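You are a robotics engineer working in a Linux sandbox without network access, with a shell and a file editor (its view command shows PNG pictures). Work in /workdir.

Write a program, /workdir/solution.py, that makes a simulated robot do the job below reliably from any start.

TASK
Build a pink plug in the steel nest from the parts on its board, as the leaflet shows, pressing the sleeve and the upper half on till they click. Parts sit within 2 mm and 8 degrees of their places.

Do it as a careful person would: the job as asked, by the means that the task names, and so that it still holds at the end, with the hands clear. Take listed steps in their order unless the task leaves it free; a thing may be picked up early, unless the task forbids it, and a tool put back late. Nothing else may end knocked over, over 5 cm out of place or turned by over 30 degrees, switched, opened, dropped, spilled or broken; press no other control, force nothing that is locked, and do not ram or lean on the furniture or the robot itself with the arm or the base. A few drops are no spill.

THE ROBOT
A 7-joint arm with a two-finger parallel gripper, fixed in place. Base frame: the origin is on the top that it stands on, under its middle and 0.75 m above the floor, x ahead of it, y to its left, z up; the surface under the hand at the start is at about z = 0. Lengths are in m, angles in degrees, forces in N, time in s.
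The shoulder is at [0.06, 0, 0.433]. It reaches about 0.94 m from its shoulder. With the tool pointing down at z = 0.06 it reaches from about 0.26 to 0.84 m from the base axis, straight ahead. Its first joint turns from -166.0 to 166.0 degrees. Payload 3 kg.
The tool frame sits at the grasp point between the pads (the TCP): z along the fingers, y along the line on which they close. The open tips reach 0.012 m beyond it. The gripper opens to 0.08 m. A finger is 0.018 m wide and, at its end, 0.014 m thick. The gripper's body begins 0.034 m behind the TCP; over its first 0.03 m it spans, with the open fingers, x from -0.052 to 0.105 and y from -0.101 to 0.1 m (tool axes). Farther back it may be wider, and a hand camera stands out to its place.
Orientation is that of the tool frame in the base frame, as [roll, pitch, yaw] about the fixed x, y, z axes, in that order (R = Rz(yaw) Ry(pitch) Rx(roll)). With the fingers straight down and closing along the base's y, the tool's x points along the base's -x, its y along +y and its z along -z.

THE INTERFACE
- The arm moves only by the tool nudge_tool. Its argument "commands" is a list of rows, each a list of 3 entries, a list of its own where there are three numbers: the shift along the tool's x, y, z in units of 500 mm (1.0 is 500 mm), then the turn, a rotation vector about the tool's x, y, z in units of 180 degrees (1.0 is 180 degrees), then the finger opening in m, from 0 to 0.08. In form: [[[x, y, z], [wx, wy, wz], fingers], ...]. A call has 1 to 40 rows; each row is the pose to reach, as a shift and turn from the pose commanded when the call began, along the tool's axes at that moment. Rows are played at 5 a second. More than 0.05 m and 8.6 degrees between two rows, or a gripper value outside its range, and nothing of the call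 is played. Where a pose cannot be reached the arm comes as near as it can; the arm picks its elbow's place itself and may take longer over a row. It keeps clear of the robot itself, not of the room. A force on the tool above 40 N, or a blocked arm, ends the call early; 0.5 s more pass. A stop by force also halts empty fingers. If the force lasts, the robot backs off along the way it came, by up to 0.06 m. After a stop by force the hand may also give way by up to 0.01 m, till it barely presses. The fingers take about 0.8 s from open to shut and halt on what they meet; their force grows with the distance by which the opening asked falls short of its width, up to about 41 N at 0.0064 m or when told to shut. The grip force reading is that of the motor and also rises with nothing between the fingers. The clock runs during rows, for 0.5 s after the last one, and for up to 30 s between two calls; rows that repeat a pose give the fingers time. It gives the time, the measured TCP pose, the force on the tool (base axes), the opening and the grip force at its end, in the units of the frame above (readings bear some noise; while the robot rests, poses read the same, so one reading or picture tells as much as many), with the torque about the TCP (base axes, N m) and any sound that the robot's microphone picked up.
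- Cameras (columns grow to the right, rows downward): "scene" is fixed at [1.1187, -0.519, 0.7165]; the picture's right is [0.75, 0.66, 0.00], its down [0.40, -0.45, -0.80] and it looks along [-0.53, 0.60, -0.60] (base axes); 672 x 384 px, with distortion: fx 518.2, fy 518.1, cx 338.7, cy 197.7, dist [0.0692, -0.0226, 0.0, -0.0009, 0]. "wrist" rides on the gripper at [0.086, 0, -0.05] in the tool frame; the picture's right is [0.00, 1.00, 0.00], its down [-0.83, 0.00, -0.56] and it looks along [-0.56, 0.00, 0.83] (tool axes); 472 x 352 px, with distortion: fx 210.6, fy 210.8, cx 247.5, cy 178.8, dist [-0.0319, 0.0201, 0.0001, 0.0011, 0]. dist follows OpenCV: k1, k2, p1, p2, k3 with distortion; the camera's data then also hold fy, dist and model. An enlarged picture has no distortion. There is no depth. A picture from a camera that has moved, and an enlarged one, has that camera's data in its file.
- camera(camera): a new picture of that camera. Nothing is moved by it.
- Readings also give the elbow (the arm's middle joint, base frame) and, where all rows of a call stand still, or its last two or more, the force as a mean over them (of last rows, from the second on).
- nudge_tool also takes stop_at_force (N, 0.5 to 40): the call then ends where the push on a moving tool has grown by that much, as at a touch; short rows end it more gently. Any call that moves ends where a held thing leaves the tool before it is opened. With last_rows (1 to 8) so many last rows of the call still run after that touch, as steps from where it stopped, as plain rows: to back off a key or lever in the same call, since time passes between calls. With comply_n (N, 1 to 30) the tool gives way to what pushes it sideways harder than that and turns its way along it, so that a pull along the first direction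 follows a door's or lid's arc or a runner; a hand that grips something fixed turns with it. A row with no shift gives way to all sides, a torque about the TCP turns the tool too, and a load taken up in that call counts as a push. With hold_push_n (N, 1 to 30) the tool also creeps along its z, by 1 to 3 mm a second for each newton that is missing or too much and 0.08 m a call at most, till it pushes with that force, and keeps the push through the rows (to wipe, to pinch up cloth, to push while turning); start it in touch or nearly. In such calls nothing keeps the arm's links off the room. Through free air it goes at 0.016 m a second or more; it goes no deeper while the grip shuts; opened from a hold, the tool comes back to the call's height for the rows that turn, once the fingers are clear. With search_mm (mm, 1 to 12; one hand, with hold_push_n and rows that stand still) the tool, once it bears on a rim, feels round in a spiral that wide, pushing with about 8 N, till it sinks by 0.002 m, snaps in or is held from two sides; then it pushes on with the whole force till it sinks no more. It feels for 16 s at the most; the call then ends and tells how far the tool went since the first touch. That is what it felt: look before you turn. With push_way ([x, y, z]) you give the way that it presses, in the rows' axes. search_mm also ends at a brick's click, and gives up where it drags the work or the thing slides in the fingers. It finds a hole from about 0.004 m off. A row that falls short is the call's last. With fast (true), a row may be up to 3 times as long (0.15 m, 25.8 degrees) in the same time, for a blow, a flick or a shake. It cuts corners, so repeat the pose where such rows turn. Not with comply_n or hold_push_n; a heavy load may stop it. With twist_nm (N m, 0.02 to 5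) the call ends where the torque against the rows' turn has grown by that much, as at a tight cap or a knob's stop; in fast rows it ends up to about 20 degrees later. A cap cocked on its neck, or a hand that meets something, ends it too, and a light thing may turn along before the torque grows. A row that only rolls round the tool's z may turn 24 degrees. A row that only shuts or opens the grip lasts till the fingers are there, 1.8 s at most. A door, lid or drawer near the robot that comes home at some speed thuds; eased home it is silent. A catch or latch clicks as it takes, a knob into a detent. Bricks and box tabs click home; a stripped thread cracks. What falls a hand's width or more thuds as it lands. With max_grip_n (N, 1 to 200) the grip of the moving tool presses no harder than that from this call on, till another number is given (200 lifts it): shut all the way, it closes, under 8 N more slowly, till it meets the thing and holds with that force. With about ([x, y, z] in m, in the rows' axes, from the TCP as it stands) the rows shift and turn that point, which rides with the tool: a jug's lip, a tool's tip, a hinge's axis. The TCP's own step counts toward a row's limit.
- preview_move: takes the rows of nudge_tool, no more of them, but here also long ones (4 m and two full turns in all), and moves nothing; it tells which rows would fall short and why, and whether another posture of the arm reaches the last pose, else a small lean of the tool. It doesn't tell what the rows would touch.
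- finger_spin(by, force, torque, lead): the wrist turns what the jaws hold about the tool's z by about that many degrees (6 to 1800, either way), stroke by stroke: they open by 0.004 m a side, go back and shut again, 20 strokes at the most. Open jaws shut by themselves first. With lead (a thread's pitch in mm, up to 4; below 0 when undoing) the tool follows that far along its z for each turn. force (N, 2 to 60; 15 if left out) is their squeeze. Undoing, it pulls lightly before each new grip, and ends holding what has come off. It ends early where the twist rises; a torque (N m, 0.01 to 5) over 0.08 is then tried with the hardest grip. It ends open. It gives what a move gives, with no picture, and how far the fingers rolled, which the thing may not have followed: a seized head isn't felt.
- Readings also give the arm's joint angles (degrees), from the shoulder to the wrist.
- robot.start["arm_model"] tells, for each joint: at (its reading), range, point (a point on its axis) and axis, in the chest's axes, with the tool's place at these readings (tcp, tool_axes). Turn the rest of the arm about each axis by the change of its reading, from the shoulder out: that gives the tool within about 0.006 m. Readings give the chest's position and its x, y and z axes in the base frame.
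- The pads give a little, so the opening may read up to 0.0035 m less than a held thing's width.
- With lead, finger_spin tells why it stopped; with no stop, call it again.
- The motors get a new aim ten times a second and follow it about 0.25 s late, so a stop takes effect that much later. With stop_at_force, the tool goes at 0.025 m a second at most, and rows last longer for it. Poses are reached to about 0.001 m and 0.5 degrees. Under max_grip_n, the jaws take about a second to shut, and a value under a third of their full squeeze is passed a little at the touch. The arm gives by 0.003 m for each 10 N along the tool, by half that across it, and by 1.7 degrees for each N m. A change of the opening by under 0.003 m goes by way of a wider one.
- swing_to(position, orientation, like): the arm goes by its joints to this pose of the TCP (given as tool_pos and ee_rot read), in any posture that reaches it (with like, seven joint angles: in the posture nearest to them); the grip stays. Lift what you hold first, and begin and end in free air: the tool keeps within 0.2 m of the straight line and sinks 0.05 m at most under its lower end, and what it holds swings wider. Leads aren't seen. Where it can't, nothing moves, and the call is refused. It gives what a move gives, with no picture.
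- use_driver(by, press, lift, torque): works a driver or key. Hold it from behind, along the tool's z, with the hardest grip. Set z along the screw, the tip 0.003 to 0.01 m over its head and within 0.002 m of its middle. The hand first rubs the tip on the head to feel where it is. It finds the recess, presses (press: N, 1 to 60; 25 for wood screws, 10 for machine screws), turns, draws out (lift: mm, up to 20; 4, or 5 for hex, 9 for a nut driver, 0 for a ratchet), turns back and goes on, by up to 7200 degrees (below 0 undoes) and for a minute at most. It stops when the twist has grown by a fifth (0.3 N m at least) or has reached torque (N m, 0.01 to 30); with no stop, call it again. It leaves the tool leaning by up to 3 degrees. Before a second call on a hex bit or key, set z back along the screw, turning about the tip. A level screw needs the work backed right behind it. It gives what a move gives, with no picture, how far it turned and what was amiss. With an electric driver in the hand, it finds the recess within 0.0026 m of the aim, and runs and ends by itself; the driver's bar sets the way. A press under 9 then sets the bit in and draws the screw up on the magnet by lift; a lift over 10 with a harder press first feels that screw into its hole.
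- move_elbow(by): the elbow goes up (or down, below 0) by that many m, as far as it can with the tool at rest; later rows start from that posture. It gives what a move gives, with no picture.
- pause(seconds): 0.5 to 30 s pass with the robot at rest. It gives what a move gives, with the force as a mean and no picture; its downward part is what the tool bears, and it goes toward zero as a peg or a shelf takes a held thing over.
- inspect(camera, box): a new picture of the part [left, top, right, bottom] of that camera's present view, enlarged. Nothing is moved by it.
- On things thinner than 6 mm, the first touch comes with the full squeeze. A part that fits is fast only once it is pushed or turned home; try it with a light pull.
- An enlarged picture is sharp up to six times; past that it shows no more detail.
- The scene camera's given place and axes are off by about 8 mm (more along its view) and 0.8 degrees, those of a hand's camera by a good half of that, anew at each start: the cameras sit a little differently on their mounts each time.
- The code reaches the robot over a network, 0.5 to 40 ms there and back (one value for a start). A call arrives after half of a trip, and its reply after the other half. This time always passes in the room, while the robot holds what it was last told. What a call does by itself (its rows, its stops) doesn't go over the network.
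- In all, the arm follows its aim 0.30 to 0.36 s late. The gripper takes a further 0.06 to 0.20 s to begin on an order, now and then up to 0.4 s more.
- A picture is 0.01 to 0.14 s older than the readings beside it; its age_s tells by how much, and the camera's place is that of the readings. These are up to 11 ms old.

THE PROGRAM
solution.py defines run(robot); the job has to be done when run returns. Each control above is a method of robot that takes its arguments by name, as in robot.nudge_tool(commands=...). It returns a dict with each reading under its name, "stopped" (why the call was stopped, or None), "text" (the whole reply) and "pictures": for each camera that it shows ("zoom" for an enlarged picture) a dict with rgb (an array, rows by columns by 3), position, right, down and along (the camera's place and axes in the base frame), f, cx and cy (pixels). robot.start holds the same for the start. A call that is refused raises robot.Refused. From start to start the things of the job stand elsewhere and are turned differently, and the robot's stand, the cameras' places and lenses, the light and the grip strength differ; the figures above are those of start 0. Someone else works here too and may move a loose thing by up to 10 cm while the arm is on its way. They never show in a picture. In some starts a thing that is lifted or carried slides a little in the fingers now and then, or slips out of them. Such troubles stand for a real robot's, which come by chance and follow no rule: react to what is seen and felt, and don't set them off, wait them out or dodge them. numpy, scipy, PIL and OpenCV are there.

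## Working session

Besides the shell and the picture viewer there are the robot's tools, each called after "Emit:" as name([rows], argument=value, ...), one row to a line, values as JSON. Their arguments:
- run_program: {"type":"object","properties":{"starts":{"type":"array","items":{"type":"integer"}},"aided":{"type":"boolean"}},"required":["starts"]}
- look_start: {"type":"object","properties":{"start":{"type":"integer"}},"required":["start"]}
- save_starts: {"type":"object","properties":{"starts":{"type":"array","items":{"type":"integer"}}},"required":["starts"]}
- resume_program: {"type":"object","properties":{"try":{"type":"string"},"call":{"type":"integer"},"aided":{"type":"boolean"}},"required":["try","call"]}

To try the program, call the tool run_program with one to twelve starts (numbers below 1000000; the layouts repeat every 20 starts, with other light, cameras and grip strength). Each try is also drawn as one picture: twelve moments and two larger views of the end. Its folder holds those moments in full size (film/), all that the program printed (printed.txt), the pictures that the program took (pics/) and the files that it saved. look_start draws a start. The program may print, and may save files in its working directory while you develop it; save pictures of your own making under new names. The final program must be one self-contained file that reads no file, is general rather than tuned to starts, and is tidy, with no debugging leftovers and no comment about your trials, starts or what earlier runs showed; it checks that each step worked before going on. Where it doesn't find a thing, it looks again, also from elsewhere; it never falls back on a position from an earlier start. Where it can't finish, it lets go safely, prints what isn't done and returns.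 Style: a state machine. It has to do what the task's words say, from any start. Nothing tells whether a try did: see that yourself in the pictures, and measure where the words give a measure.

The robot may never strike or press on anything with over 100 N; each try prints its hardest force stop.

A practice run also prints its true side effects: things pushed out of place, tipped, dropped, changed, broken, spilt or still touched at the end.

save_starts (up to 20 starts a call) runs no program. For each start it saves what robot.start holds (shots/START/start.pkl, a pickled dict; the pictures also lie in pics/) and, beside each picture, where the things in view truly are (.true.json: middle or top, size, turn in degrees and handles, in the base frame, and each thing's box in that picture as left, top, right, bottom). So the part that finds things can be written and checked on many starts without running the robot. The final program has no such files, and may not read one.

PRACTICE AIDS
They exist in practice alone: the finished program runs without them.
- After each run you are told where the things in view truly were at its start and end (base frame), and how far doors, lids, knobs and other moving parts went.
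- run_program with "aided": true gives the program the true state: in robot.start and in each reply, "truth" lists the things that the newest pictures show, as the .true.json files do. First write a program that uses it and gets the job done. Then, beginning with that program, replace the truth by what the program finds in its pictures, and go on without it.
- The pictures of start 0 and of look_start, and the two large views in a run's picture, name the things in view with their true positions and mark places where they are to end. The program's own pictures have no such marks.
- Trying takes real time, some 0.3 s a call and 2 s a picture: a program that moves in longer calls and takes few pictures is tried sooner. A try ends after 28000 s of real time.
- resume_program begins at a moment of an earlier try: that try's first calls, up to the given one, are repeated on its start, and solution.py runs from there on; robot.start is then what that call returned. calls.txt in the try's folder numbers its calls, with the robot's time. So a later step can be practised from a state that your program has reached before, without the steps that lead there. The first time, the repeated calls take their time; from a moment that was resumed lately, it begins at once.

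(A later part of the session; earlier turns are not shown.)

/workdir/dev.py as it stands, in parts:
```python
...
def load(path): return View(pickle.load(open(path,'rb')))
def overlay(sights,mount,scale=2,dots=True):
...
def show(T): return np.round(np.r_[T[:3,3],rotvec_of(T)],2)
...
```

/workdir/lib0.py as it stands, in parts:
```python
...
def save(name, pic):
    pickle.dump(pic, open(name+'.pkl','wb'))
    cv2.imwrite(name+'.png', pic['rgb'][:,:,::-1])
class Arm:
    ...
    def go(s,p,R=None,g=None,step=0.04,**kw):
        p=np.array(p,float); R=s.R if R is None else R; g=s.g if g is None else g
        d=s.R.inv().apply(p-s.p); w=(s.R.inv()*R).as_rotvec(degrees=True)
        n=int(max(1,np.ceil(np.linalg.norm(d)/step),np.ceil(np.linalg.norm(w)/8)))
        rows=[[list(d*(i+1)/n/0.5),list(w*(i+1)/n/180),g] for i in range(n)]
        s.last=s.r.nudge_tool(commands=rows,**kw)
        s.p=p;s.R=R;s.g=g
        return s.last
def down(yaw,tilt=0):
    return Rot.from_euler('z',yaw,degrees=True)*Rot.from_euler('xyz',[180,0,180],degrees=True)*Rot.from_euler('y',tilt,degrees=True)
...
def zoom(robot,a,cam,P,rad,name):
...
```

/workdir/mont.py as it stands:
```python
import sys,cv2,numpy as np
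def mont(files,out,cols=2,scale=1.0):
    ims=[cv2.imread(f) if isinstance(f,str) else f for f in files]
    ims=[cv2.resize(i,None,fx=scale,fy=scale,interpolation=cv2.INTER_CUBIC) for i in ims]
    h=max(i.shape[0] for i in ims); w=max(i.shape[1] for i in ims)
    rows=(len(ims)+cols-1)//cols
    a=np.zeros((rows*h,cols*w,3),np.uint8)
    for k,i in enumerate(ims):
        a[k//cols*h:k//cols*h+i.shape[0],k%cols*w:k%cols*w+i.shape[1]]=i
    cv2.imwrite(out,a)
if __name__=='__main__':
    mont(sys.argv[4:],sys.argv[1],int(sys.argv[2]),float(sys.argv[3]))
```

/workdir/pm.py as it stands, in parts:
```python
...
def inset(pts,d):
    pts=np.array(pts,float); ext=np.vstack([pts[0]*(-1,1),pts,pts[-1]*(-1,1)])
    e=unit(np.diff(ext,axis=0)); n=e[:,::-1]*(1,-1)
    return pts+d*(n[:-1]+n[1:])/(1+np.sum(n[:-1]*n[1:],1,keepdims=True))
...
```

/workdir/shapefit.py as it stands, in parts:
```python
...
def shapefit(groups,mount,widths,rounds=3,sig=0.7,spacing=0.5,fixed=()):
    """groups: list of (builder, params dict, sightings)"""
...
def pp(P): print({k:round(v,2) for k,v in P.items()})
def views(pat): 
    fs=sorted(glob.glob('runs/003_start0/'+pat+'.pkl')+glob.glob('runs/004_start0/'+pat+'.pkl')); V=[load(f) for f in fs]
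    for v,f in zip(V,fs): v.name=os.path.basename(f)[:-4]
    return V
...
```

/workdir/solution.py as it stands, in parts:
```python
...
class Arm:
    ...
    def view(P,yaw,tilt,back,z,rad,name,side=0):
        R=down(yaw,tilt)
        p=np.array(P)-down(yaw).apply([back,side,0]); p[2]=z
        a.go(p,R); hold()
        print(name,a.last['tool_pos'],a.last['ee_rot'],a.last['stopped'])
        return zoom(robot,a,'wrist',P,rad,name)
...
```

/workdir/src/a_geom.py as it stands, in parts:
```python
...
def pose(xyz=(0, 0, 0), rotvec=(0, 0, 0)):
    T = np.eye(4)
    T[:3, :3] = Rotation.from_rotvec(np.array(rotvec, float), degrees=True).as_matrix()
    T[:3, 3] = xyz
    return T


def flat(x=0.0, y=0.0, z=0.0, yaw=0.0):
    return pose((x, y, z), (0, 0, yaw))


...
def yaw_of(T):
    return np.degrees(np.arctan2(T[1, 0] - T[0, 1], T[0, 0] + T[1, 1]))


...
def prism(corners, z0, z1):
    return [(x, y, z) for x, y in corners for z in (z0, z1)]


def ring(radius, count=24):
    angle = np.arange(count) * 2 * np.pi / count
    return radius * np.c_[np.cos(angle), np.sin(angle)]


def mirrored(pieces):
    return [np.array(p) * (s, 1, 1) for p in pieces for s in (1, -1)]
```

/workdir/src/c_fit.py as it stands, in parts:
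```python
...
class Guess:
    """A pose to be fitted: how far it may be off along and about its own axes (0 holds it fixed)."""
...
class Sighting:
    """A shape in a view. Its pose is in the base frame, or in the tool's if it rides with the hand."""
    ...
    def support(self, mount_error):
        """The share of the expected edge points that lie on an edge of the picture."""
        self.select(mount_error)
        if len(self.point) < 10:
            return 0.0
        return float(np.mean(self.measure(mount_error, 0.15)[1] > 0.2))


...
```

View /workdir/v.png

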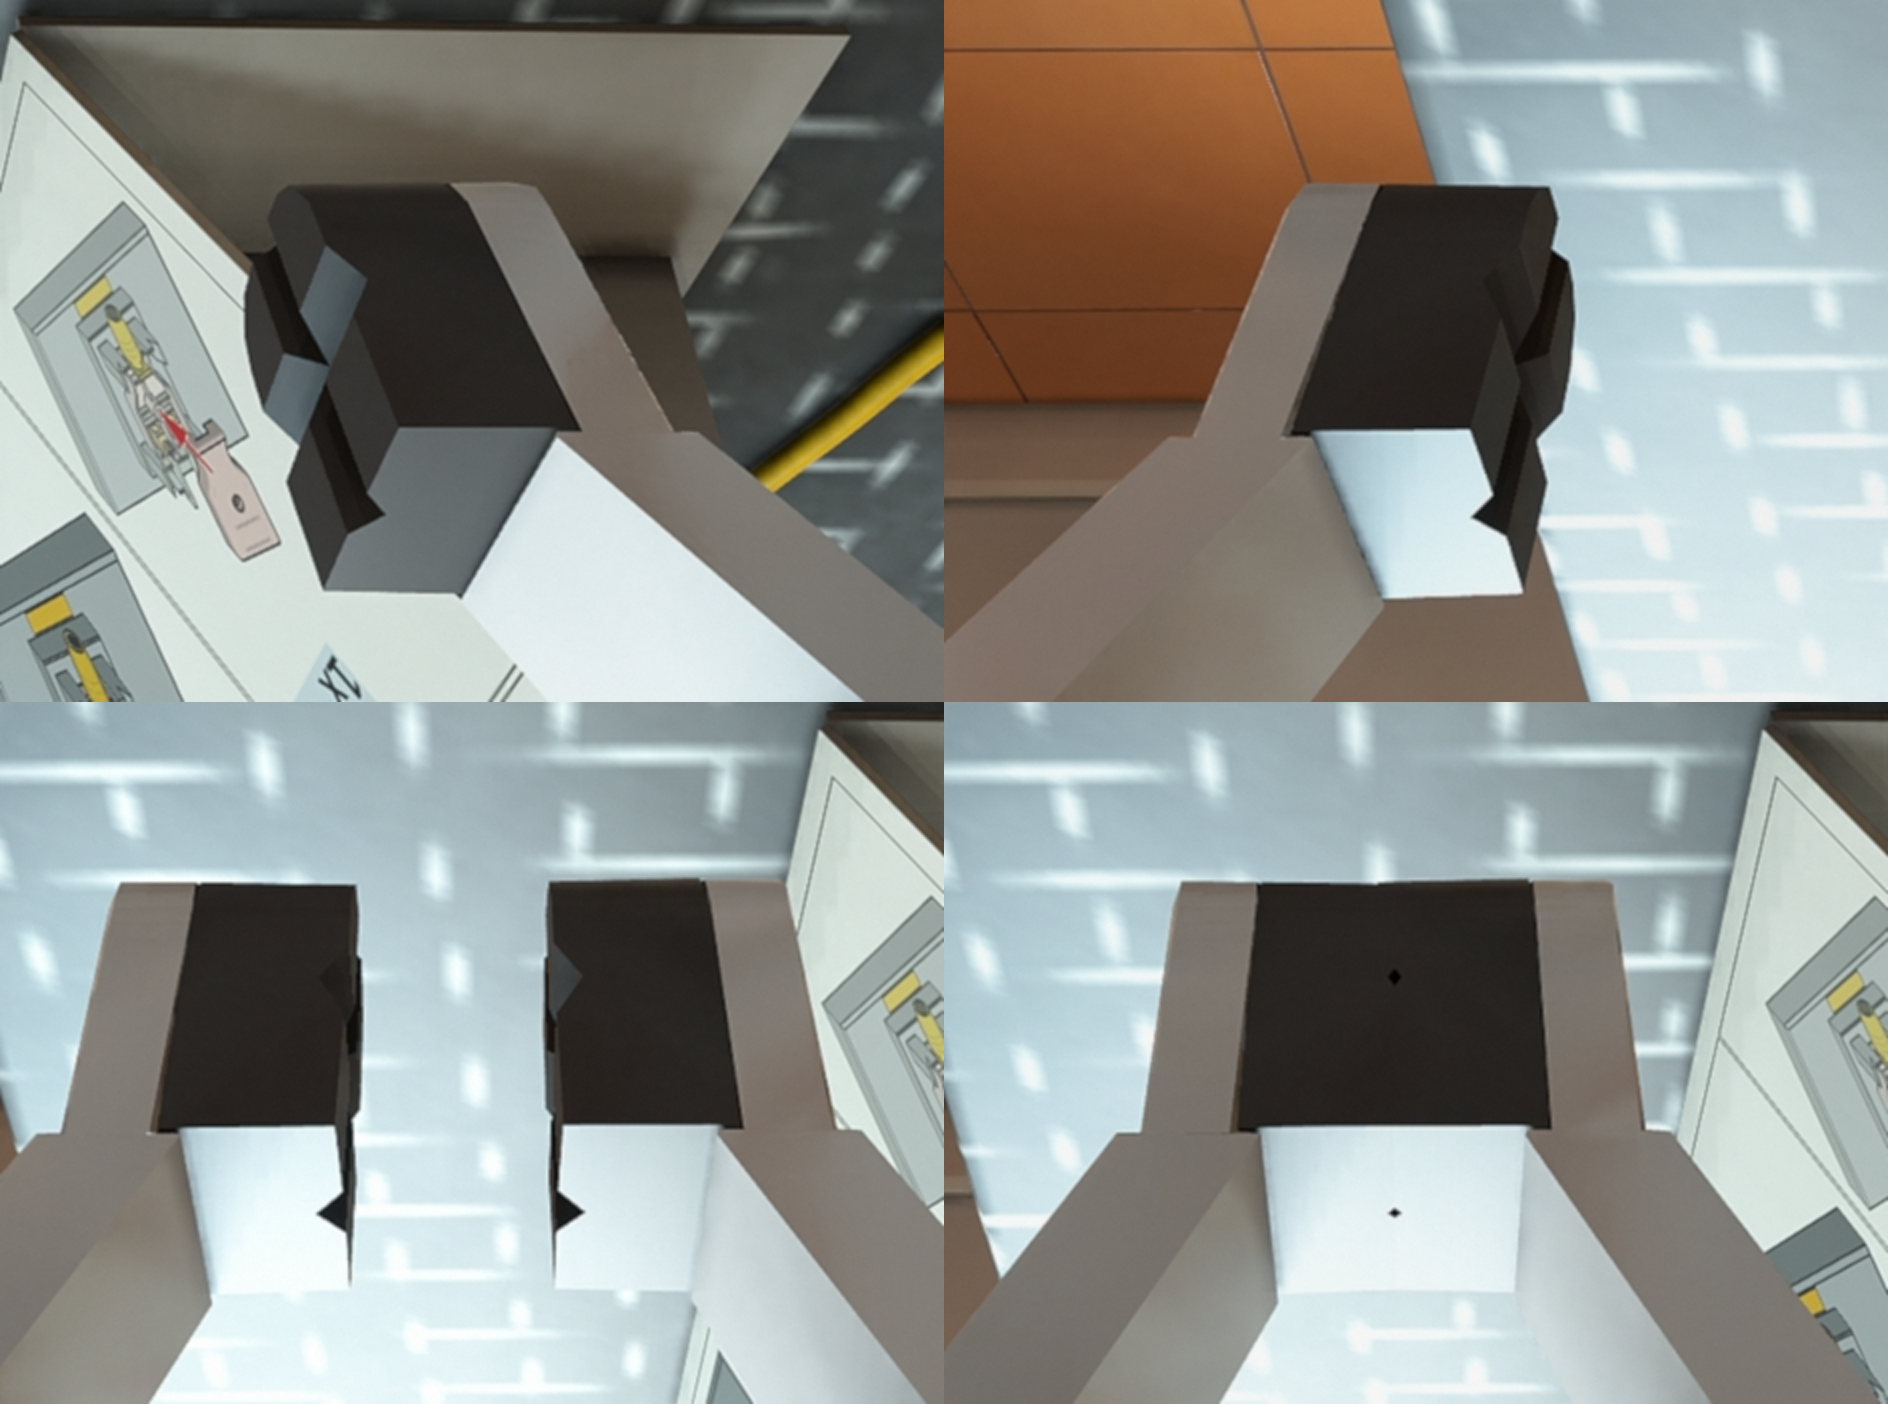

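```bash
cd /workdir; cat >> pm.py <<'EOF'
HP=dict(L=21.35,W=13.65,x0=12.3,x1=13.25,y1=20.9,y2=19.9,y3=-3.2,x4=13.2,y4=-4.8,x5=10.2,y5=-8.3,x6=8.8,y6=-11.2,x7=8.45,y7=-14.2,x8=9.0,y8=-16.8,x9=10.2,y9=-18.8,x10=11.6,y10=-20.3,
  t=1.22,H=7.9,c=1.2,cz=0.9,sx=6.31,sw=0.95,sd=3.2,nw=4.95,nd=3.35,br=3.44,by=1.53,bh=7.9,hr=1.7,cb=2.8,
  rw=0.5,rh=7.5,r0=-9.4,r1=20.1,fl=1.6, f0=16.0,f1=17.0,fh=7.2,fg=3.2,fs=4.5, pw=3.2,pc=1.3,ph=5.0,pl=3.0,p0=7.6,  q0=-10.6,q1=-9.5,qh=5.0,u0=-16.6,u1=-15.7,uh=4.5)
def half(L,W,x0,x1,y1,y2,y3,x4,y4,x5,y5,x6,y6,x7,y7,x8,y8,x9,y9,x10,y10,t,H,c,cz,sx,sw,sd,nw,nd,br,by,bh,hr,cb,rw,rh,r0,r1,fl,f0,f1,fh,fg,fs,pw,pc,ph,pl,p0,q0,q1,qh,u0,u1,uh):
    O=np.array([(x0,L),(x1,y1),(W,y2),(W,y3),(x4,y4),(x5,y5),(x6,y6),(x7,y7),(x8,y8),(x9,y9),(x10,y10),(x10,-L)])
    def ins(d):
        I=inset(O,d); I[-2]=O[-2]-(d*1.3,-0.0); I[-1]=(I[-2,0],-L+d); I[-2,1]=max(I[-2,1],-L+d+0.01); return I
    I=ins(t); B=ins(c)
    side=[prism([O[i],O[i+1],I[i],I[i+1]],cz,H) for i in range(len(O)-1)]
    side+=[prism([(sx+sw,L),(sx+sw,L-t),O[0],I[0]],cz,H), prism([(nw,-L),(nw,-L+t),O[-1],I[-1]],cz,H)]
    side+=[box(sx+fg,W-t+0.1,f0,f1,cz,fh)]
    for s in (1,-1):
        side+=[[(sx+s*x,y,z) for x,z in ((pw,cz),(pw,pl),(pw+pc,ph),(pw+pc,cz)) for y in (p0-pc,f0)]]
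    side+=[[(sx+s*(pw+pc),y,z) for y,z in ((p0,cz),(p0,pl),(p0-pc,ph),(p0-pc,cz)) for s in (1,-1)]]
    floor=[[(s*x,y,z) for Q,z in ((O,cz),(B,0)) for x,y in Q[i:i+2] for s in (1,-1)] for i in range(len(O)-1)]
    mid=[box(-sx+sw,sx-sw,L-t,L,cz,H),prism(ring(br)+(0,by),cz,bh),box(-8,8,L-t,L,cz,H-sd),box(-6,6,-L,-L+t,cz,H-nd),
         box(-rw,rw,r0,r1,cz,rh),box(-sx+fg,sx-fg,f0,f1,cz,fh),box(-12,12,f0,f1,cz,fs),box(-8.2,8.2,q0,q1,cz,qh),box(-8,8,u0,u1,cz,uh)]
    return mirrored(side)+floor+mid
PP=dict(w=3.0,b0=-14.3,b1=-6.3,h=6.3,t=0.7,z0=2.6,z1=8.9,e=14.6,r=1.8,sy=-10.2,sr=2.5,s0=7.6,s1=9.0,s2=9.8,st=1.6,nr=1.3)
def pin(w,b0,b1,h,t,z0,z1,e,r,sy,sr,s0,s1,s2,st,nr):
    k=r*0.293
    prof=[(b1,z0),(b1,z1),(e-r,z1),(e-k,z1-k),(e,z1-r),(e,z0+r),(e-k,z0+k),(e-r,z0)]
    return [box(-w,w,b0,b1,0,h),[(x,y,z) for x in (-t,t) for y,z in prof],
      prism(ring(sr,16)+(0,sy),s0,s1)+prism(ring(st,16)+(0,sy),s1,s2),prism(ring(nr,12)+(0,sy),h,s0)]
SP=dict(y0=-11.5,r0=3.9,y1=-5.5,r=4.85,y2=5.6,y3=6.6,r3=4.1,rn=3.1,f0=10.0,f1=11.6,fw=4.4,fh=4.7)
def lathe(prof,n=24): return [(x,y,z) for y,r in prof for x,z in ring(r,n)]
def sleeve(y0,r0,y1,r,y2,y3,r3,rn,f0,f1,fw,fh):
    return [lathe([(y0,r0),(y1,r),(y2,r),(y3,r3)]),lathe([(y3,rn),(f0,rn)]),box(-fw,fw,f0,f1,-fh,fh)]
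NP=dict(X=52,Y=42,Z=14,c=1.0,px=19.7,p0=-31,p1=28.3,pz=22,top=35.5,mid=30.5,tw=0.7,a0=14.2,a1=17.9,ay0=14.7,ay1=24.6,b0=9.7,by0=21.0,c0=12.3,c1=16.0,cy0=-26.6,cy1=-18.3,d0=7.8,dy1=-22.9,lx=14,l0=-41,l1=-32.7)
def nest(X,Y,Z,c,px,p0,p1,pz,top,mid,tw,a0,a1,ay0,ay1,b0,by0,c0,c1,cy0,cy1,d0,dy1,lx,l0,l1):
    def prof(i,o): return [(i,pz),(i,mid),(o-np.sign(o)*tw,top),(o,top),(o,pz)]
    posts=[[(x,y,z) for x,z in prof(a0,a1) for y in (ay0,ay1)],[(x,y,z) for y,z in prof(by0,ay1) for x in (b0,a0)],
           [(x,y,z) for x,z in prof(c0,c1) for y in (cy0,cy1)],[(x,y,z) for y,z in prof(dy1,cy0) for x in (d0,c0)]]
    return [box(-X,X,-Y,Y,0,Z-c)+box(-X+c,X-c,-Y+c,Y-c,Z-c,Z),box(-px,px,p0,p1,Z,pz),box(-lx,lx,l0,l1,Z,Z+0.15)]+mirrored(posts)
FP=dict(w=8.7,z0=-5.6,z1=12.3,r=3.5,f=-0.8,fe=-0.3,b=9.3,b2=14.0,gw=1.5,gz=3.6,gh=2.2,gd=1.5,aw=9.3,a0=7.6,a1=15.3,az=-22,ad=11,aw2=10)
def finger(w,z0,z1,r,f,fe,b,b2,gw,gz,gh,gd,aw,a0,a1,az,ad,aw2):
    k=r*0.293
    tip=[(w,z1-r),(w-k,z1-k),(w-r,z1)]
    low=[(x,fe,z) for x,z in tip]+[(w,fe,gz+gh),(gw,f,gz+gh),(gw,f,z1)]+[(x,gd,z) for x,z in tip+[(0,z1),(0,gz),(w,gz)]]
    up=[(w,fe,z0),(gw,f,z0),(w,fe,gz-gh),(gw,f,gz-gh)]+[(x,gd,z) for x in (0,w) for z in (z0,gz)]
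    sec=[(s*x,z) for x,z in tip+[(w,z0)] for s in (1,-1)]
    arm=[(s*aw,y,z0) for s in (1,-1) for y in (a0,a1)]+[(s*aw2,y+ad,az) for s in (1,-1) for y in (a0,a1)]
    return mirrored([low,up])+[[(x,y,z) for x,z in sec for y in (gd,b)],[(x,y,z) for x,z in sec for y in (b,b2)],arm]
EOF
cat > t5.py <<'EOF'
from pm import *
mount=Guess(np.load('m004.npy'),[5,5,5,1,1,1])
s3=[5,5,5,0,0,5]; s2=[5,5,0,0,0,5]
g=Guess(flat(344.5,44.1,19),s2); gu=Guess(flat(344.5,109.1,26.95)@pose(rotvec=(0,180,0)),s3)
gp=Guess(flat(555.5,36,19),s3); gs=Guess(flat(574.5,105,23.8),s3); gn=Guess(flat(459.5,70,9),s2)
SH=[Sighting(v,None,g) for v in views('low_*')]+[Sighting(v,None,gu) for v in views('up_*')]
SPN=[Sighting(v,None,gp) for v in views('pin_*')]; SS=[Sighting(v,None,gs) for v in views('slv_*')]; SN=[Sighting(v,None,gn) for v in views('nest_*')]
SF=[]
for v in views('fin_*'):
    gap={'80':79.9,'50':50,'30':29.9,'12':11.9,'0':0}[v.name.split('_')[1]]
    if gap==0: continue
    for s in ((1,-1) if gap<20 else (int(v.name.split('_')[2]),)):
        SF.append(Sighting(v,None,Guess(flat(0,s*gap/2,0,90-90*s)),True))
G=[(half,HP,SH),(pin,PP,SPN),(sleeve,SP,SS),(nest,NP,SN),(finger,FP,SF)]
shapefit(G[1:],Guess(mount.T),(0.5,0.35),sig=0.2,fixed=('b0',) if 0 else ())
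shapefit(G,mount,(0.3,0.2,0.12),sig=0.2)
print(show(mount.T)); 
for q in (g,gu,gp,gs,gn): print(show(q.T))
for b,P,S in G: pp(P); print([round(s.support(mount.T),2) for s in S])
np.save('m005.npy',mount.T); pickle.dump(([P for _,P,_ in G],[q.T for q in (g,gu,gp,gs,gn)]),open('fit5.pkl','wb'))
for S in (SH,SPN,SS,SN):
  for s in S:
    g2=Guess(s.guess.T,[5,5,0,0,0,5]); fit([Sighting(s.view,s.shape,g2)],Guess(mount.T),widths=(0.3,0.15,0.1)); print(s.view.name,np.round(g2.T[:2,3]-s.guess.T[:2,3],2),round(yaw_of(inv(s.guess.T)@g2.T),2),end='; ')
mont([overlay(s,mount.T) for s in [SH[0],SH[3],SPN[0],SPN[-1],SS[0],SS[-1]]],'v.png',2,0.9)
mont([overlay(s,mount.T) for s in [SN[0],SN[3],SN[-1],SN[-2],SF[0],SF[-1]]],'v2.png',2,0.9)
EOF
time python3 t5.py
```

```text
[ 1.02 -3.1  -2.76 -0.07  0.36  0.13]
[344.48  44.06  19.     0.     0.     0.06]
[344.52 109.07  27.     0.   180.     0.  ]
[555.44  36.07  18.78   0.     0.    -0.08]
[574.31 105.29  23.74   0.     0.    -0.12]
[459.47  70.68   9.     0.     0.     0.05]
{'L': 21.35, 'W': 13.66, 'x0': 12.47, 'x1': 13.3, 'y1': 21.01, 'y2': 20.61, 'y3': -3.17, 'x4': 13.67, 'y4': -4.06, 'x5': 10.02, 'y5': -8.5, 'x6': 8.76, 'y6': -11.19, 'x7': 8.43, 'y7': -14.15, 'x8': 9.02, 'y8': -16.61, 'x9': 10.35, 'y9': -18.98, 'x10': 11.62, 'y10': -20.23, 't': 1.23, 'H': 7.92, 'c': 1.25, 'cz': 0.83, 'sx': 6.32, 'sw': 0.94, 'sd': 3.21, 'nw': 4.93, 'nd': 3.37, 'br': 3.44, 'by': 1.53, 'bh': 7.9, 'hr': 1.7, 'cb': 2.8, 'rw': 0.52, 'rh': 7.35, 'r0': -9.59, 'r1': 20.1, 'fl': 1.6, 'f0': 16.19, 'f1': 17.41, 'fh': 7.04, 'fg': 3.13, 'fs': 4.75, 'pw': 3.44, 'pc': 1.19, 'ph': 4.67, 'pl': 3.28, 'p0': 7.61, 'q0': -10.97, 'q1': -9.83, 'qh': 5.22, 'u0': -16.03, 'u1': -16.03, 'uh': 4.58}
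[0.87, 0.76, 0.83, 0.76, 0.85, 0.47, 0.63, 0.86, 0.84, 0.91, 0.83, 0.62, 0.56, 0.82, 0.68, 0.67, 0.92, 0.79, 0.72, 0.8]
{'w': 2.84, 'b0': -14.3, 'b1': -6.34, 'h': 6.57, 't': 0.59, 'z0': 2.62, 'z1': 9.02, 'e': 14.66, 'r': 1.77, 'sy': -10.22, 'sr': 2.58, 's0': 8.03, 's1': 9.01, 's2': 9.64, 'st': 1.54, 'nr': 1.27}
[0.95, 0.93, 0.76, 0.93, 0.9, 0.96, 0.92, 0.8]
{'y0': -11.57, 'r0': 3.84, 'y1': -5.48, 'r': 4.89, 'y2': 6.28, 'y3': 6.36, 'r3': 4.03, 'rn': 3.06, 'f0': 9.76, 'f1': 11.45, 'fw': 4.43, 'fh': 4.43}
[0.61, 0.88, 0.78, 0.87, 0.94, 0.91]
{'X': 51.89, 'Y': 41.84, 'Z': 13.77, 'c': 1.44, 'px': 19.74, 'p0': -31.74, 'p1': 27.75, 'pz': 21.73, 'top': 35.48, 'mid': 31.3, 'tw': 0.93, 'a0': 14.26, 'a1': 18.12, 'ay0': 13.98, 'ay1': 24.25, 'b0': 9.59, 'by0': 20.36, 'c0': 12.13, 'c1': 16.02, 'cy0': -27.34, 'cy1': -19.05, 'd0': 7.61, 'dy1': -23.38, 'lx': 13.94, 'l0': -41.42, 'l1': -32.91}
[0.72, 0.62, 0.84, 0.74, 0.76, 0.67, 0.75, 0.69, 0.87, 0.65, 0.73, 0.85, 0.81, 0.77, 0.8, 0.86, 0.78, 0.76, 0.74, 0.78, 0.74, 0.85, 0.78]
{'w': 8.81, 'z0': -5.15, 'z1': 12.21, 'r': 4.32, 'f': -0.05, 'fe': 0.02, 'b': 9.3, 'b2': 14.34, 'gw': 2.13, 'gz': 3.62, 'gh': 2.21, 'gd': 1.46, 'aw': 8.86, 'a0': 7.68, 'a1': 15.34, 'az': -22.58, 'ad': 10.02, 'aw2': 10.43}
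[0.91, 0.86, 0.88, 0.95, 0.88, 0.91, 0.85, 0.94]
low_-90_obl [0.04 0.12] 0.0; low_-90_top [-0.06 -0.05] 0.08; low_0_obl [-0.03 -0.08] -0.04; low_0_top [-0.08 -0.07] 0.04; low_180_obl [-0.02  0.09] 0.03; low_90_obl [0.24 0.49] -0.01; low_90_top [-0.03  0.2 ] -0.02; low_-90_tilt [ 0.03 -0.1 ] -0.01; low_45_tilt [-0.02 -0.09] -0.05; low_90_tilt [0.03 0.05] -0.03; up_-90_obl [-0.04  0.06] -0.08; up_-90_top [ 0.17 -0.13] -0.12; up_0_obl [-0.02  0.24] 0.07; up_0_top [ 0.02 -0.01] -0.21; up_180_obl [ 0.07 -0.11] -0.14; up_90_obl [-0.06  0.13] -0.01; up_90_top [-0.07 -0.03] 0.02; up_-90_tilt [ 0.14 -0.24] -0.14; up_45_tilt [-0.11 -0.11] -0.02; up_90_tilt [-0.01  0.14] -0.04; pin_0_obl [-0.02 -0.06] 0.07; pin_180_obl [ 0.02 -0.14] 0.06; pin_180_top [0.03 0.16] 0.13; pin_90_obl [0.13 0.05] -0.67; pin_-90_tilt [ 0.07 -0.14] -0.08; pin_0_tilt [0.06 0.04] 0.07; pin_45_tilt [-0.09  0.02] 0.21; pin_90_tilt [-0.15  0.1 ] -0.78; slv_0_obl [0.02 0.29] -0.06; slv_180_obl [-0.09 -0.14] 0.33; slv_180_top [0.03 0.04] 0.08; slv_-90_tilt [0.04 0.12] 0.28; slv_0_tilt [-0.29 -0.01] -0.07; slv_90_tilt [-0.04  0.07] 0.23; nest_-90_obl [-0.    0.21] -0.09; nest_-90_top [-0.22 -0.27] 0.01; nest_0_obl [-0.03  0.07] -0.06; nest_0_top [ 0.17 -0.06] -0.01; nest_180_obl [-0.11 -0.11] -0.01; nest_180_top [-0.17 -0.24] -0.01; nest_90_obl [ 0.   -0.08] -0.05; nest_90_top [-0.15 -0.04] -0.04; nest_-45_far [-0.2   0.12] -0.01; nest_-45_tilt [ 0.43 -0.06] -0.05; nest_-90_far [-0.17  0.18] -0.02; nest_-90_tilt [ 0.03 -0.02] 0.05; nest_0_far [ 0.03 -0.11] -0.02; nest_0_tilt [ 0.16 -0.06] -0.09; nest_135_far [-0.09  0.16] -0.04; nest_135_tilt [-0.09  0.03] -0.0; nest_180_far [-0.23  0.13] 0.02; nest_180_tilt [0.06 0.02] 0.02; nest_180_up [-0.04  0.13] -0.01; nest_45_far [ 0.02 -0.03] -0.03; nest_45_tilt [ 0.13 -0.02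] 0.0; nest_90_far [0.23 0.05] 0.0; nest_90_tilt [ 0.04 -0.21] -0.07; 
real	0m36.789s
user	1m4.302s
sys	0m3.432s
```

View /workdir/v.png

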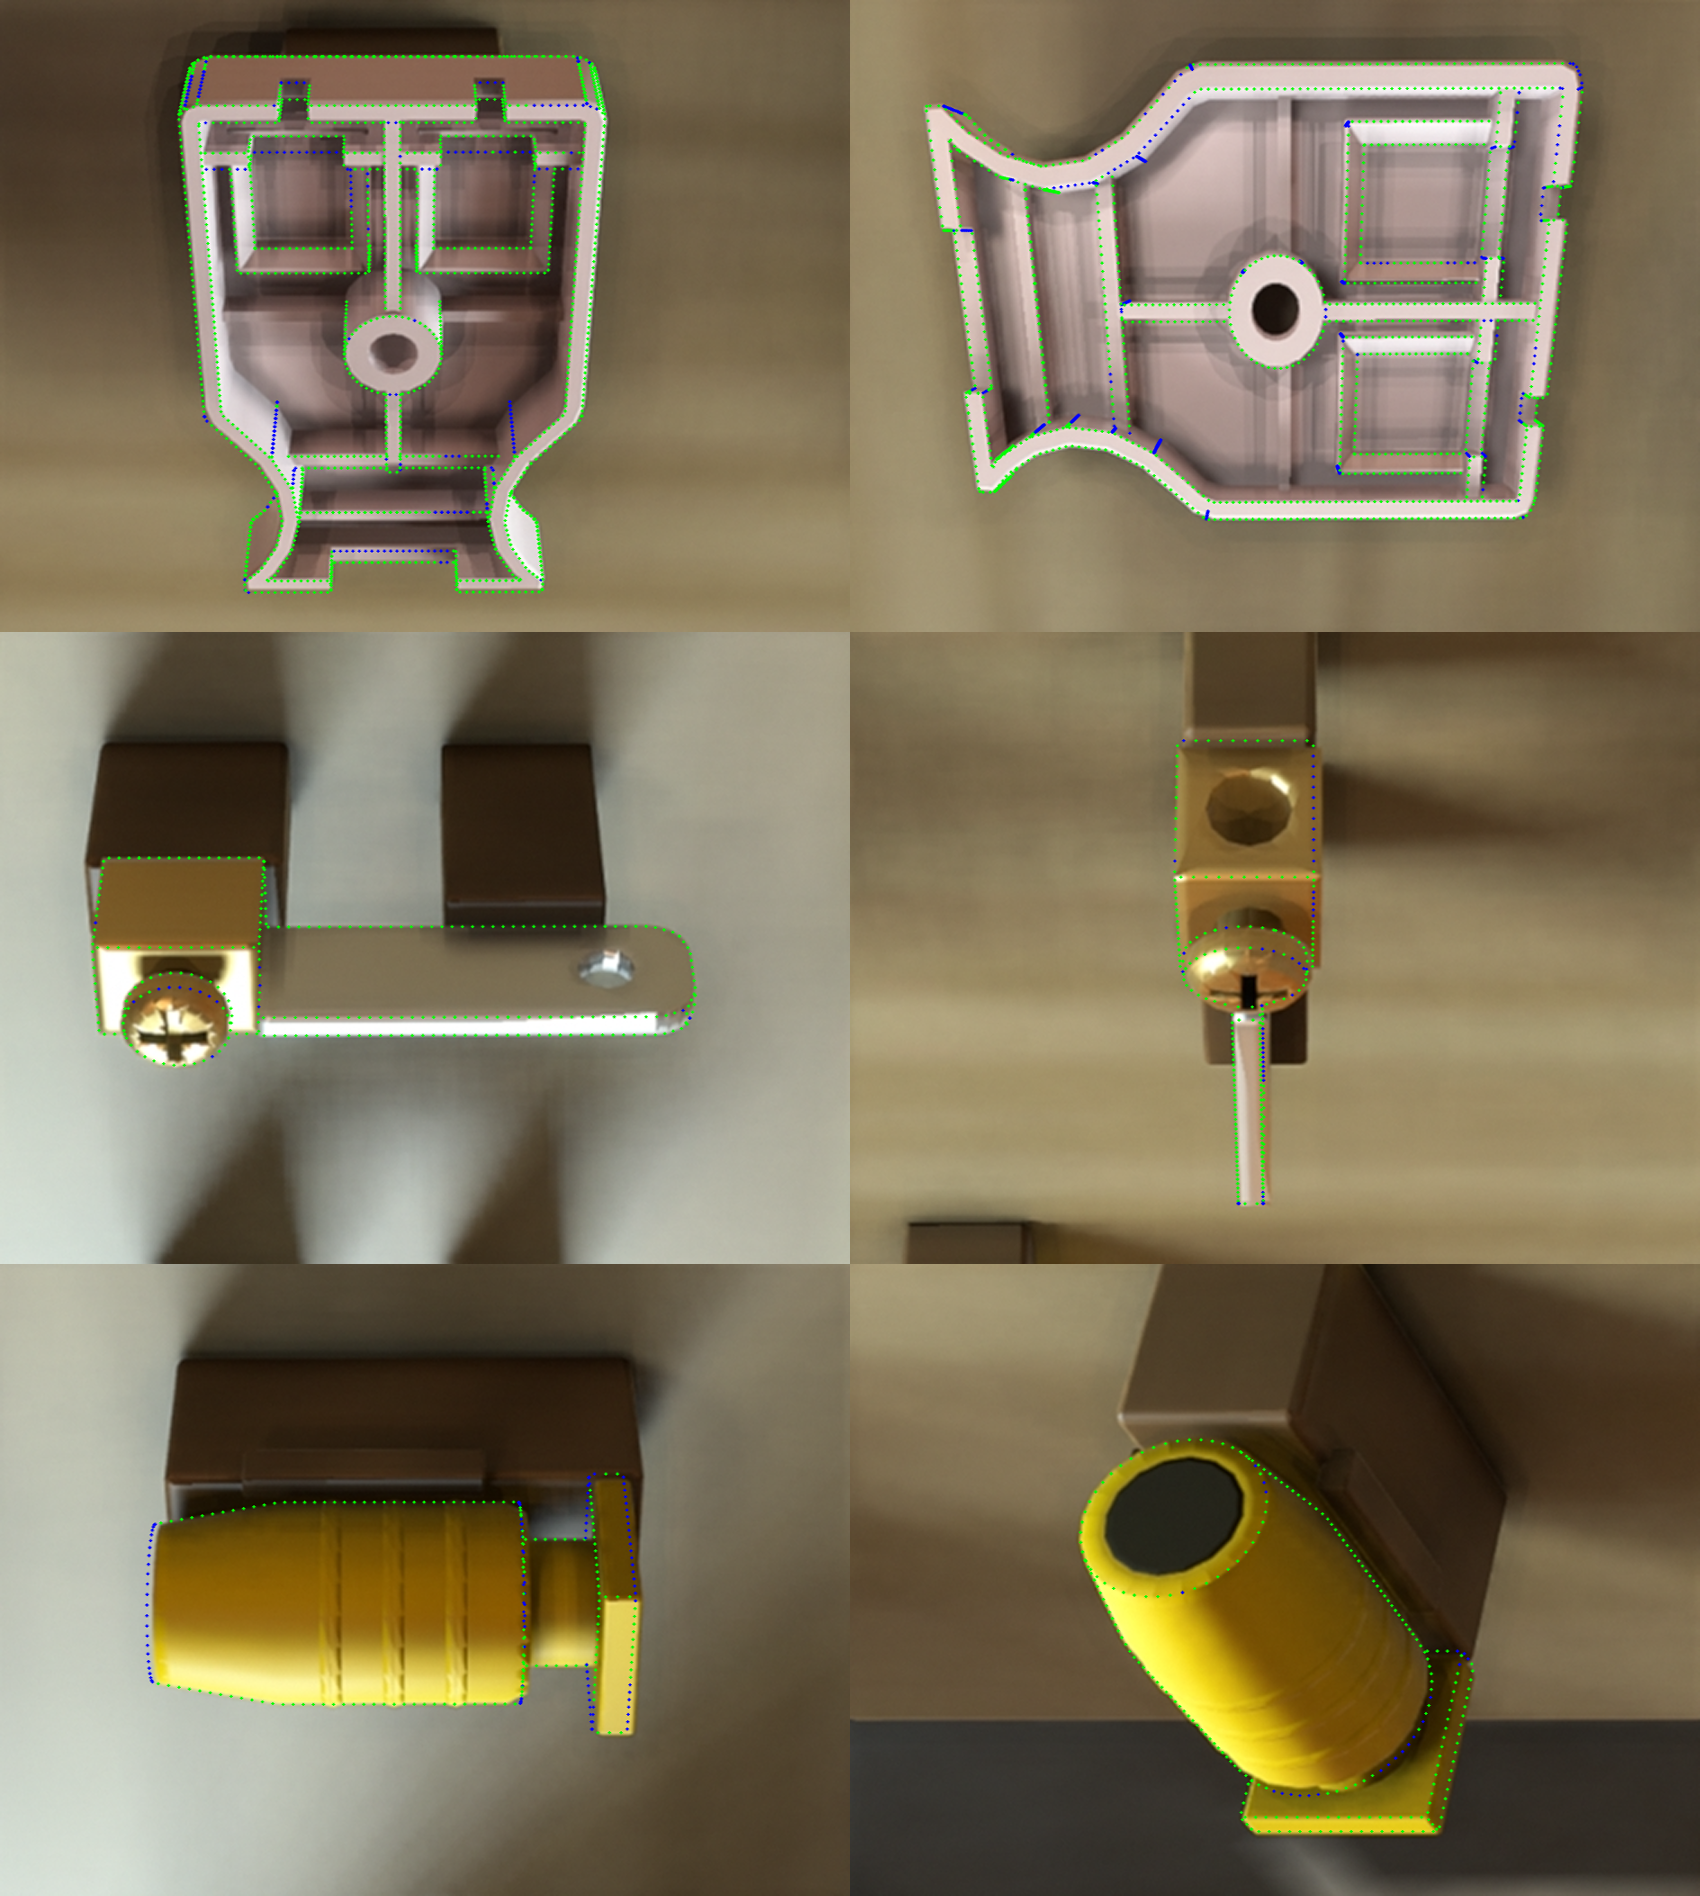

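View /workdir/v2.png

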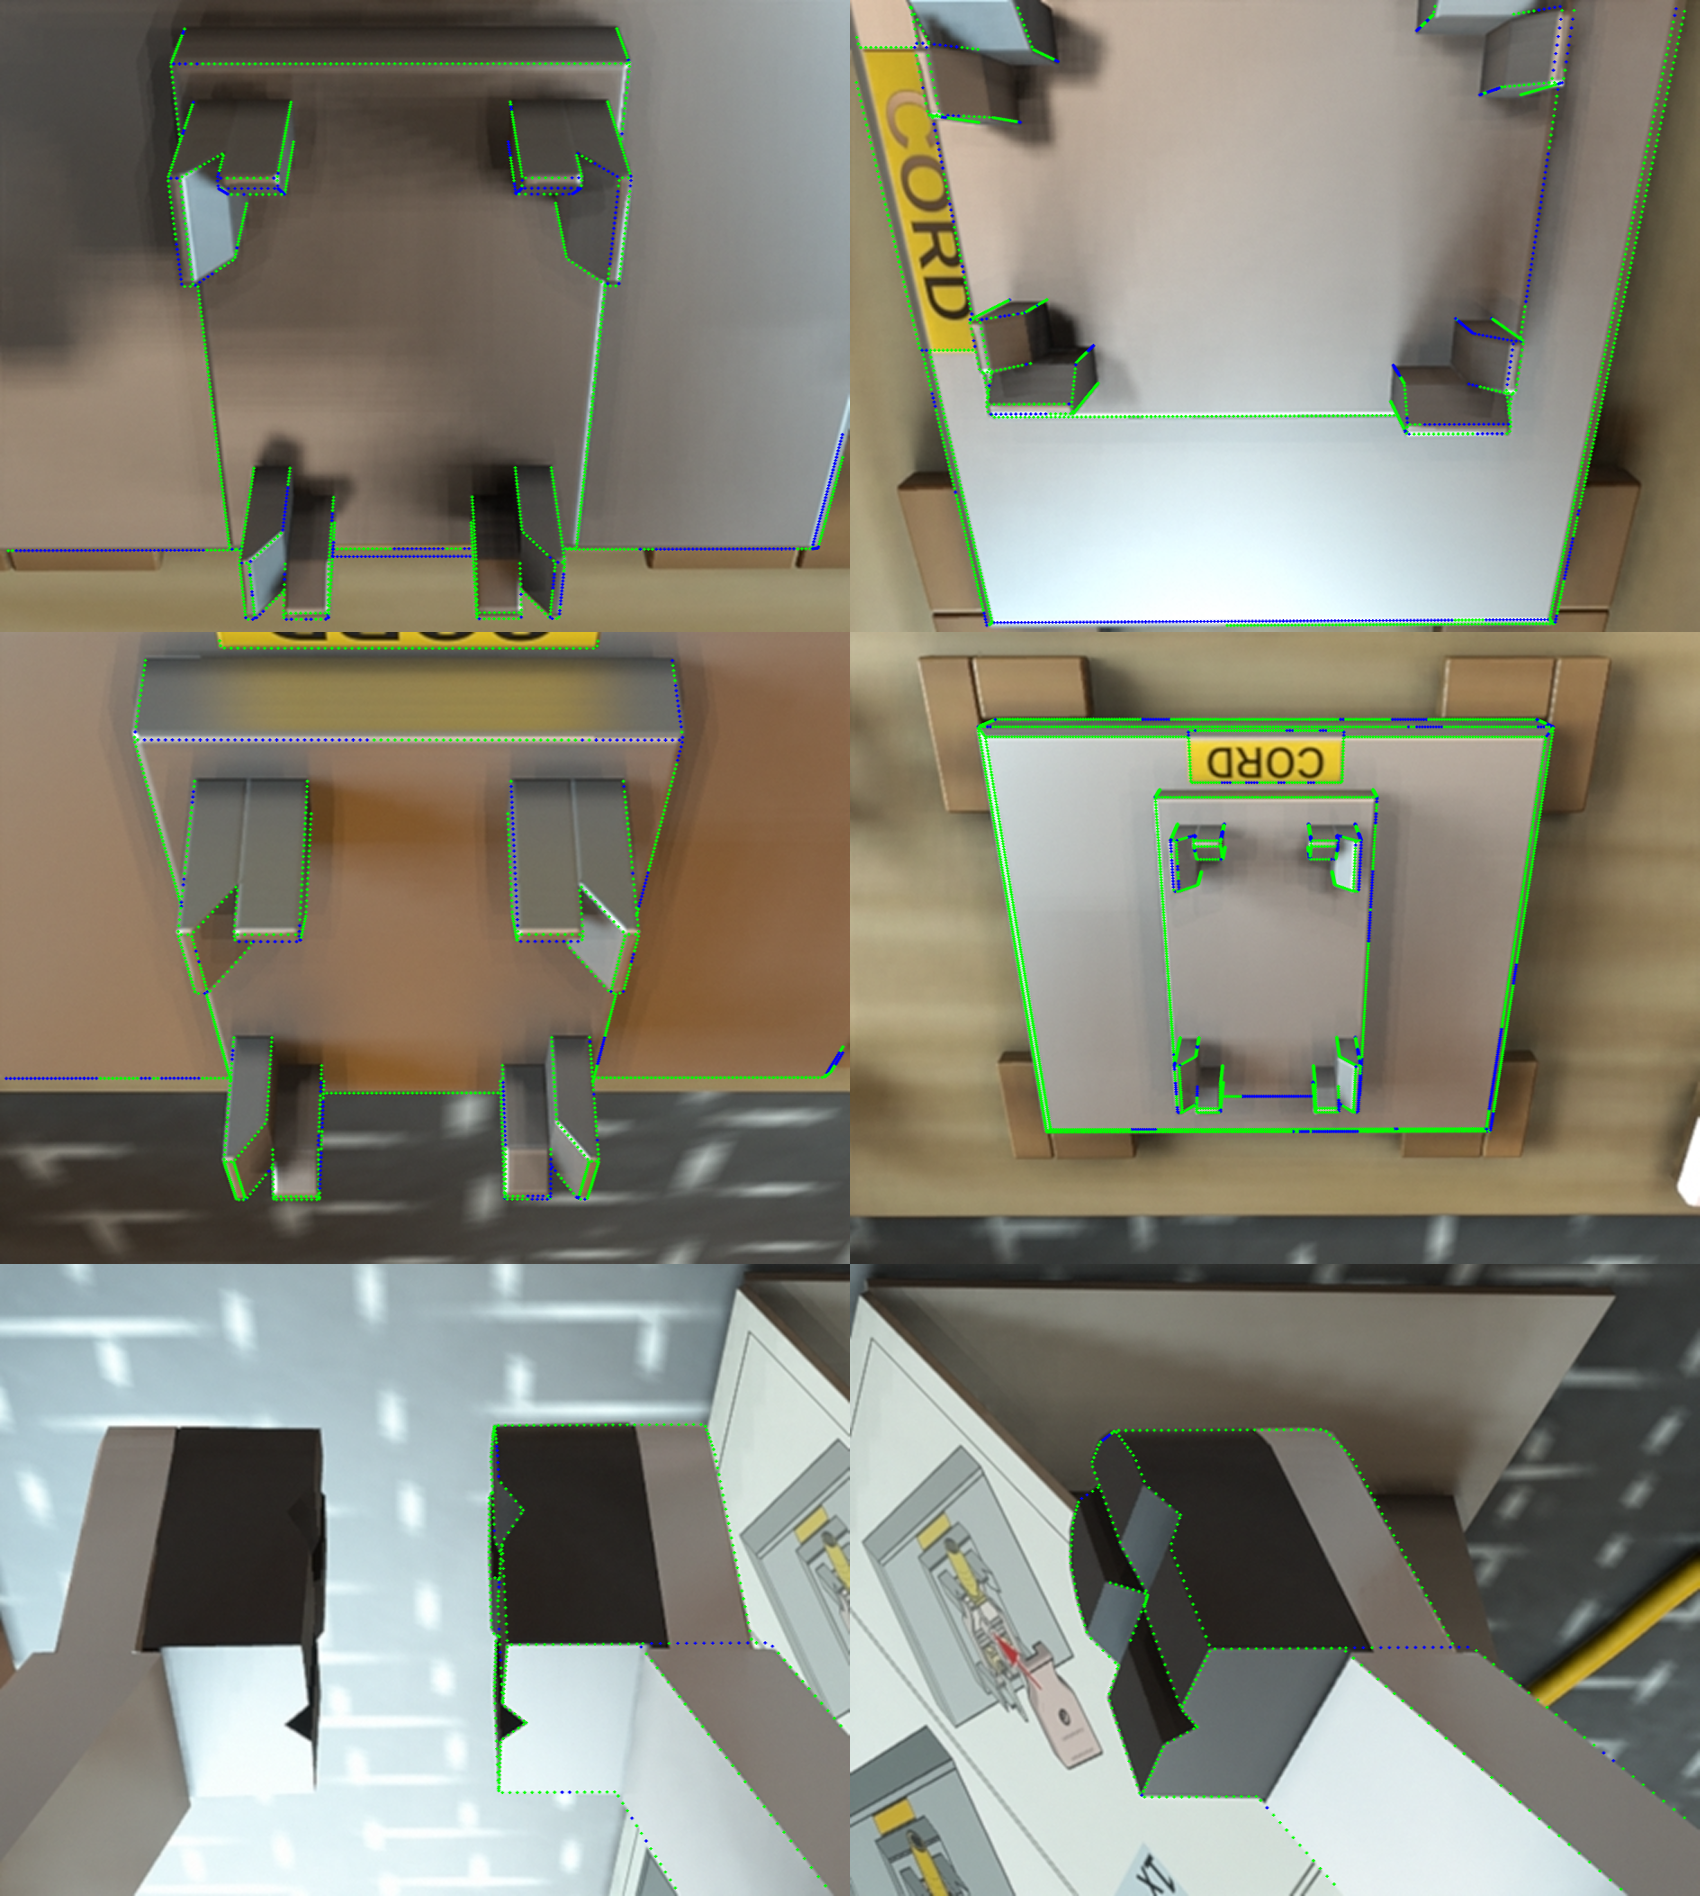

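```bash
cd /workdir; cat lib0.py > solution.py; cat >> solution.py <<'EOF'
def run(robot):
    a=Arm(robot)
    th={t['name']:t for t in robot.start['truth']} if isinstance(robot.start['truth'],list) else robot.start['truth']
    n=th['steel plug nest']; c=np.array(n['centre']); yaw=n['yaw']; B=Rot.from_euler('z',yaw,degrees=True)
    def W(x,y,z): 
        p=c+B.apply([x,y,0]); p[2]=z; return p
    a.go([*a.p[:2],0.31])
    a.go(W(0,0,0.31),down(yaw+90)); a.go(W(0,0,0.15))
    for nm,(x,y) in (('low',(-0.115,-0.026)),('up',(-0.115,0.039))):
        for dy in (0,90,180,-90):
            rows=[]
            for z in (0.075,0.033):
                R=down(yaw+dy); p=W(x,y,z)
                w=(a.R.inv()*R).as_rotvec(degrees=True)
                if dy==-90: w=np.array([0,0,180.])
                rows.append([list(a.R.inv().apply(p-a.p)/0.5),list(w/180),0.05])
            r=robot.preview_move(commands=rows); print(nm,dy,r['text'].replace('\n',' | ')[:400], list(r.keys()) if dy==0 and nm=='low' else '')
    a.go(W(0.02,0,0.2),down(yaw+180)); robot.nudge_tool(commands=[[[0,0,0],[0,0,0],0.08]]*2)
    save('base',robot.camera(camera='wrist')['pictures']['wrist'])
    a.go(W(0.02,0,0.1),down(yaw+90));a.go(W(0.02,0,0.1),down(yaw+0))
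    pic=robot.start['pictures']['scene']; d=a.p-pic['position']; az=np.degrees(np.arctan2(d[1],d[0]))
    a.go(a.p,down(az-90))
    zoom(robot,a,'scene',a.p+[0,0,0.1],0.16,'side')
    zoom(robot,a,'scene',[0.1,0,0.1],0.2,'stand')
EOF
```

```text
(no output)
```

Emit:
run_program(starts=[11], aided=true)

```text
start 11: the program ran to its end; ended at 18 s after 21 calls; force stops 0; side effects: none; picture: runs/005_start11/film.png
truly, at the start (base frame, m): lower plug half middle [0.169, -0.178, 0.023], turned -45.0 degrees; terminal pin middle [0.312, -0.333, 0.024], turned -45.0 degrees; terminal pin middle [0.342, -0.362, 0.024], turned -45.0 degrees; cord sleeve middle [0.374, -0.297, 0.024], turned -45.0 degrees; upper plug half middle [0.215, -0.132, 0.023], turned -45.0 degrees; socket box middle [0.631, -0.135, 0.019], turned -17.0 degrees; plug pin middle [0.509, -0.034, 0.002], turned -167.0 degrees; plug pin middle [0.505, -0.016, 0.002], turned 36.0 degrees; steel plug nest middle [0.269, -0.24, 0.027], turned -45.0 degrees; plug work board middle [0.269, -0.24, 0.011], turned -45.0 degrees; plug cover middle [0.596, -0.032, 0.004], turned 105.0 degrees; pink plug body middle [0.597, 0.0, 0.004], turned -67.0 degrees; yellow screwdriver middle [0.459, 0.042, 0.008], turned -41.0 degrees; plug leaflet middle [0.592, -0.486, 0.133], turned -49.0 degrees; handled pink plug middle [0.706, 0.049, 0.022], turned -48.0 degrees; narrow carton flap middle [0.552, 0.212, 0.115], turned to 103.0 degrees (shut 0.0, open 120.0)
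truly, at the end (base frame, m): lower plug half middle [0.169, -0.178, 0.023], turned -45.0 degrees; terminal pin middle [0.312, -0.333, 0.024], turned -45.0 degrees; terminal pin middle [0.342, -0.362, 0.024], turned -45.0 degrees; cord sleeve middle [0.374, -0.297, 0.024], turned -45.0 degrees; upper plug half middle [0.215, -0.132, 0.023], turned -45.0 degrees; steel plug nest middle [0.269, -0.24, 0.027], turned -45.0 degrees; plug work board middle [0.269, -0.24, 0.011], turned -45.0 degrees; stripped lead end middle [0.467, -0.034, 0.003], turned -30.0 degrees; plug pin middle [0.509, -0.034, 0.002], turned -167.0 degrees; plug pin middle [0.505, -0.016, 0.002], turned 36.0 degrees; yellow screwdriver middle [0.459, 0.042, 0.008], turned -41.0 degrees; socket box middle [0.631, -0.135, 0.019], turned -17.0 degrees; plug leaflet middle [0.592, -0.486, 0.133], turned -49.0 degrees; plug cover middle [0.596, -0.032, 0.004], turned 105.0 degrees; pink plug body middle [0.597, 0.0, 0.004], turned -67.0 degrees
truly, parts that move: narrow carton flap turns from 0 (shut) to 120 (open) degrees: 103 at the start, 103 to 103 on the way, 103 at the end; red wire root turns from -90 (shut) to 90 (open) degrees: -0 at the start, -0 to -0 on the way, -0 at the end; red wire turns from -90 (shut) to 90 (open) degrees: -0 at the start, -0 to -0 on the way, -0 at the end; white wire turns from -90 (shut) to 90 (open) degrees: -0 at the start, -0 to -0 on the way, -0 at the end
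low 0 would fall short: row 2 (row 2: the arm would meet the robot's body; short by 0.022 m and 0.0 degrees; no clear posture reaches the last pose from here; it does with the tool turned by [11.0, 11.0, 0.0] degrees about the base axes) ['stopped', 'text', 'would fall short', 'truth', 'pictures']
low 90 would fall short: row 1, 2 (row 1: the arm would meet the robot's body; short by 0.01 m and 0.0 degrees; no clear posture reaches the last pose from here) 
low 180 would fall short: row 2 (row 2: the arm would meet the robot's body; short by 0.026 m and 0.0 degrees; no clear posture reaches the last pose from here; it does with the tool turned by [11.0, -11.0, 0.0] degrees about the base axes) 
low -90 would fall short: row 1, 2 (row 1: the arm would meet the robot's body; short by 0.028 m and 35.0 degrees; no clear posture reaches the last pose from here; it does with the tool turned by [21.0, 21.0, 0.0] degrees about the base axes) 
up 0 would fall short: row 2 (row 2: the arm would meet the robot's body; short by 0.022 m and 0.0 degrees; no clear posture reaches the last pose from here; it does with the tool turned by [0.0, 15.0, 0.0] degrees about the base axes) 
up 90 would fall short: row 2 (row 2: the arm would meet the robot's body; short by 0.037 m and 0.0 degrees; no clear posture reaches the last pose from here; it does with the tool turned by [0.0, 15.0, 0.0] degrees about the base axes) 
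up 180 every row is in reach 
up -90 would fall short: row 1, 2 (row 1: the arm would meet the robot's body; short by 0.037 m and 46.0 degrees; no clear posture reaches the last pose from here; it does with the tool turned by [0.0, 15.0, 0.0] degrees about the base axes)
```

```bash
cd /workdir; d=runs/005_start11; python3 mont.py v.png 2 1.3 $d/side.png $d/stand.png $d/base.png
```

```text
(no output)
```

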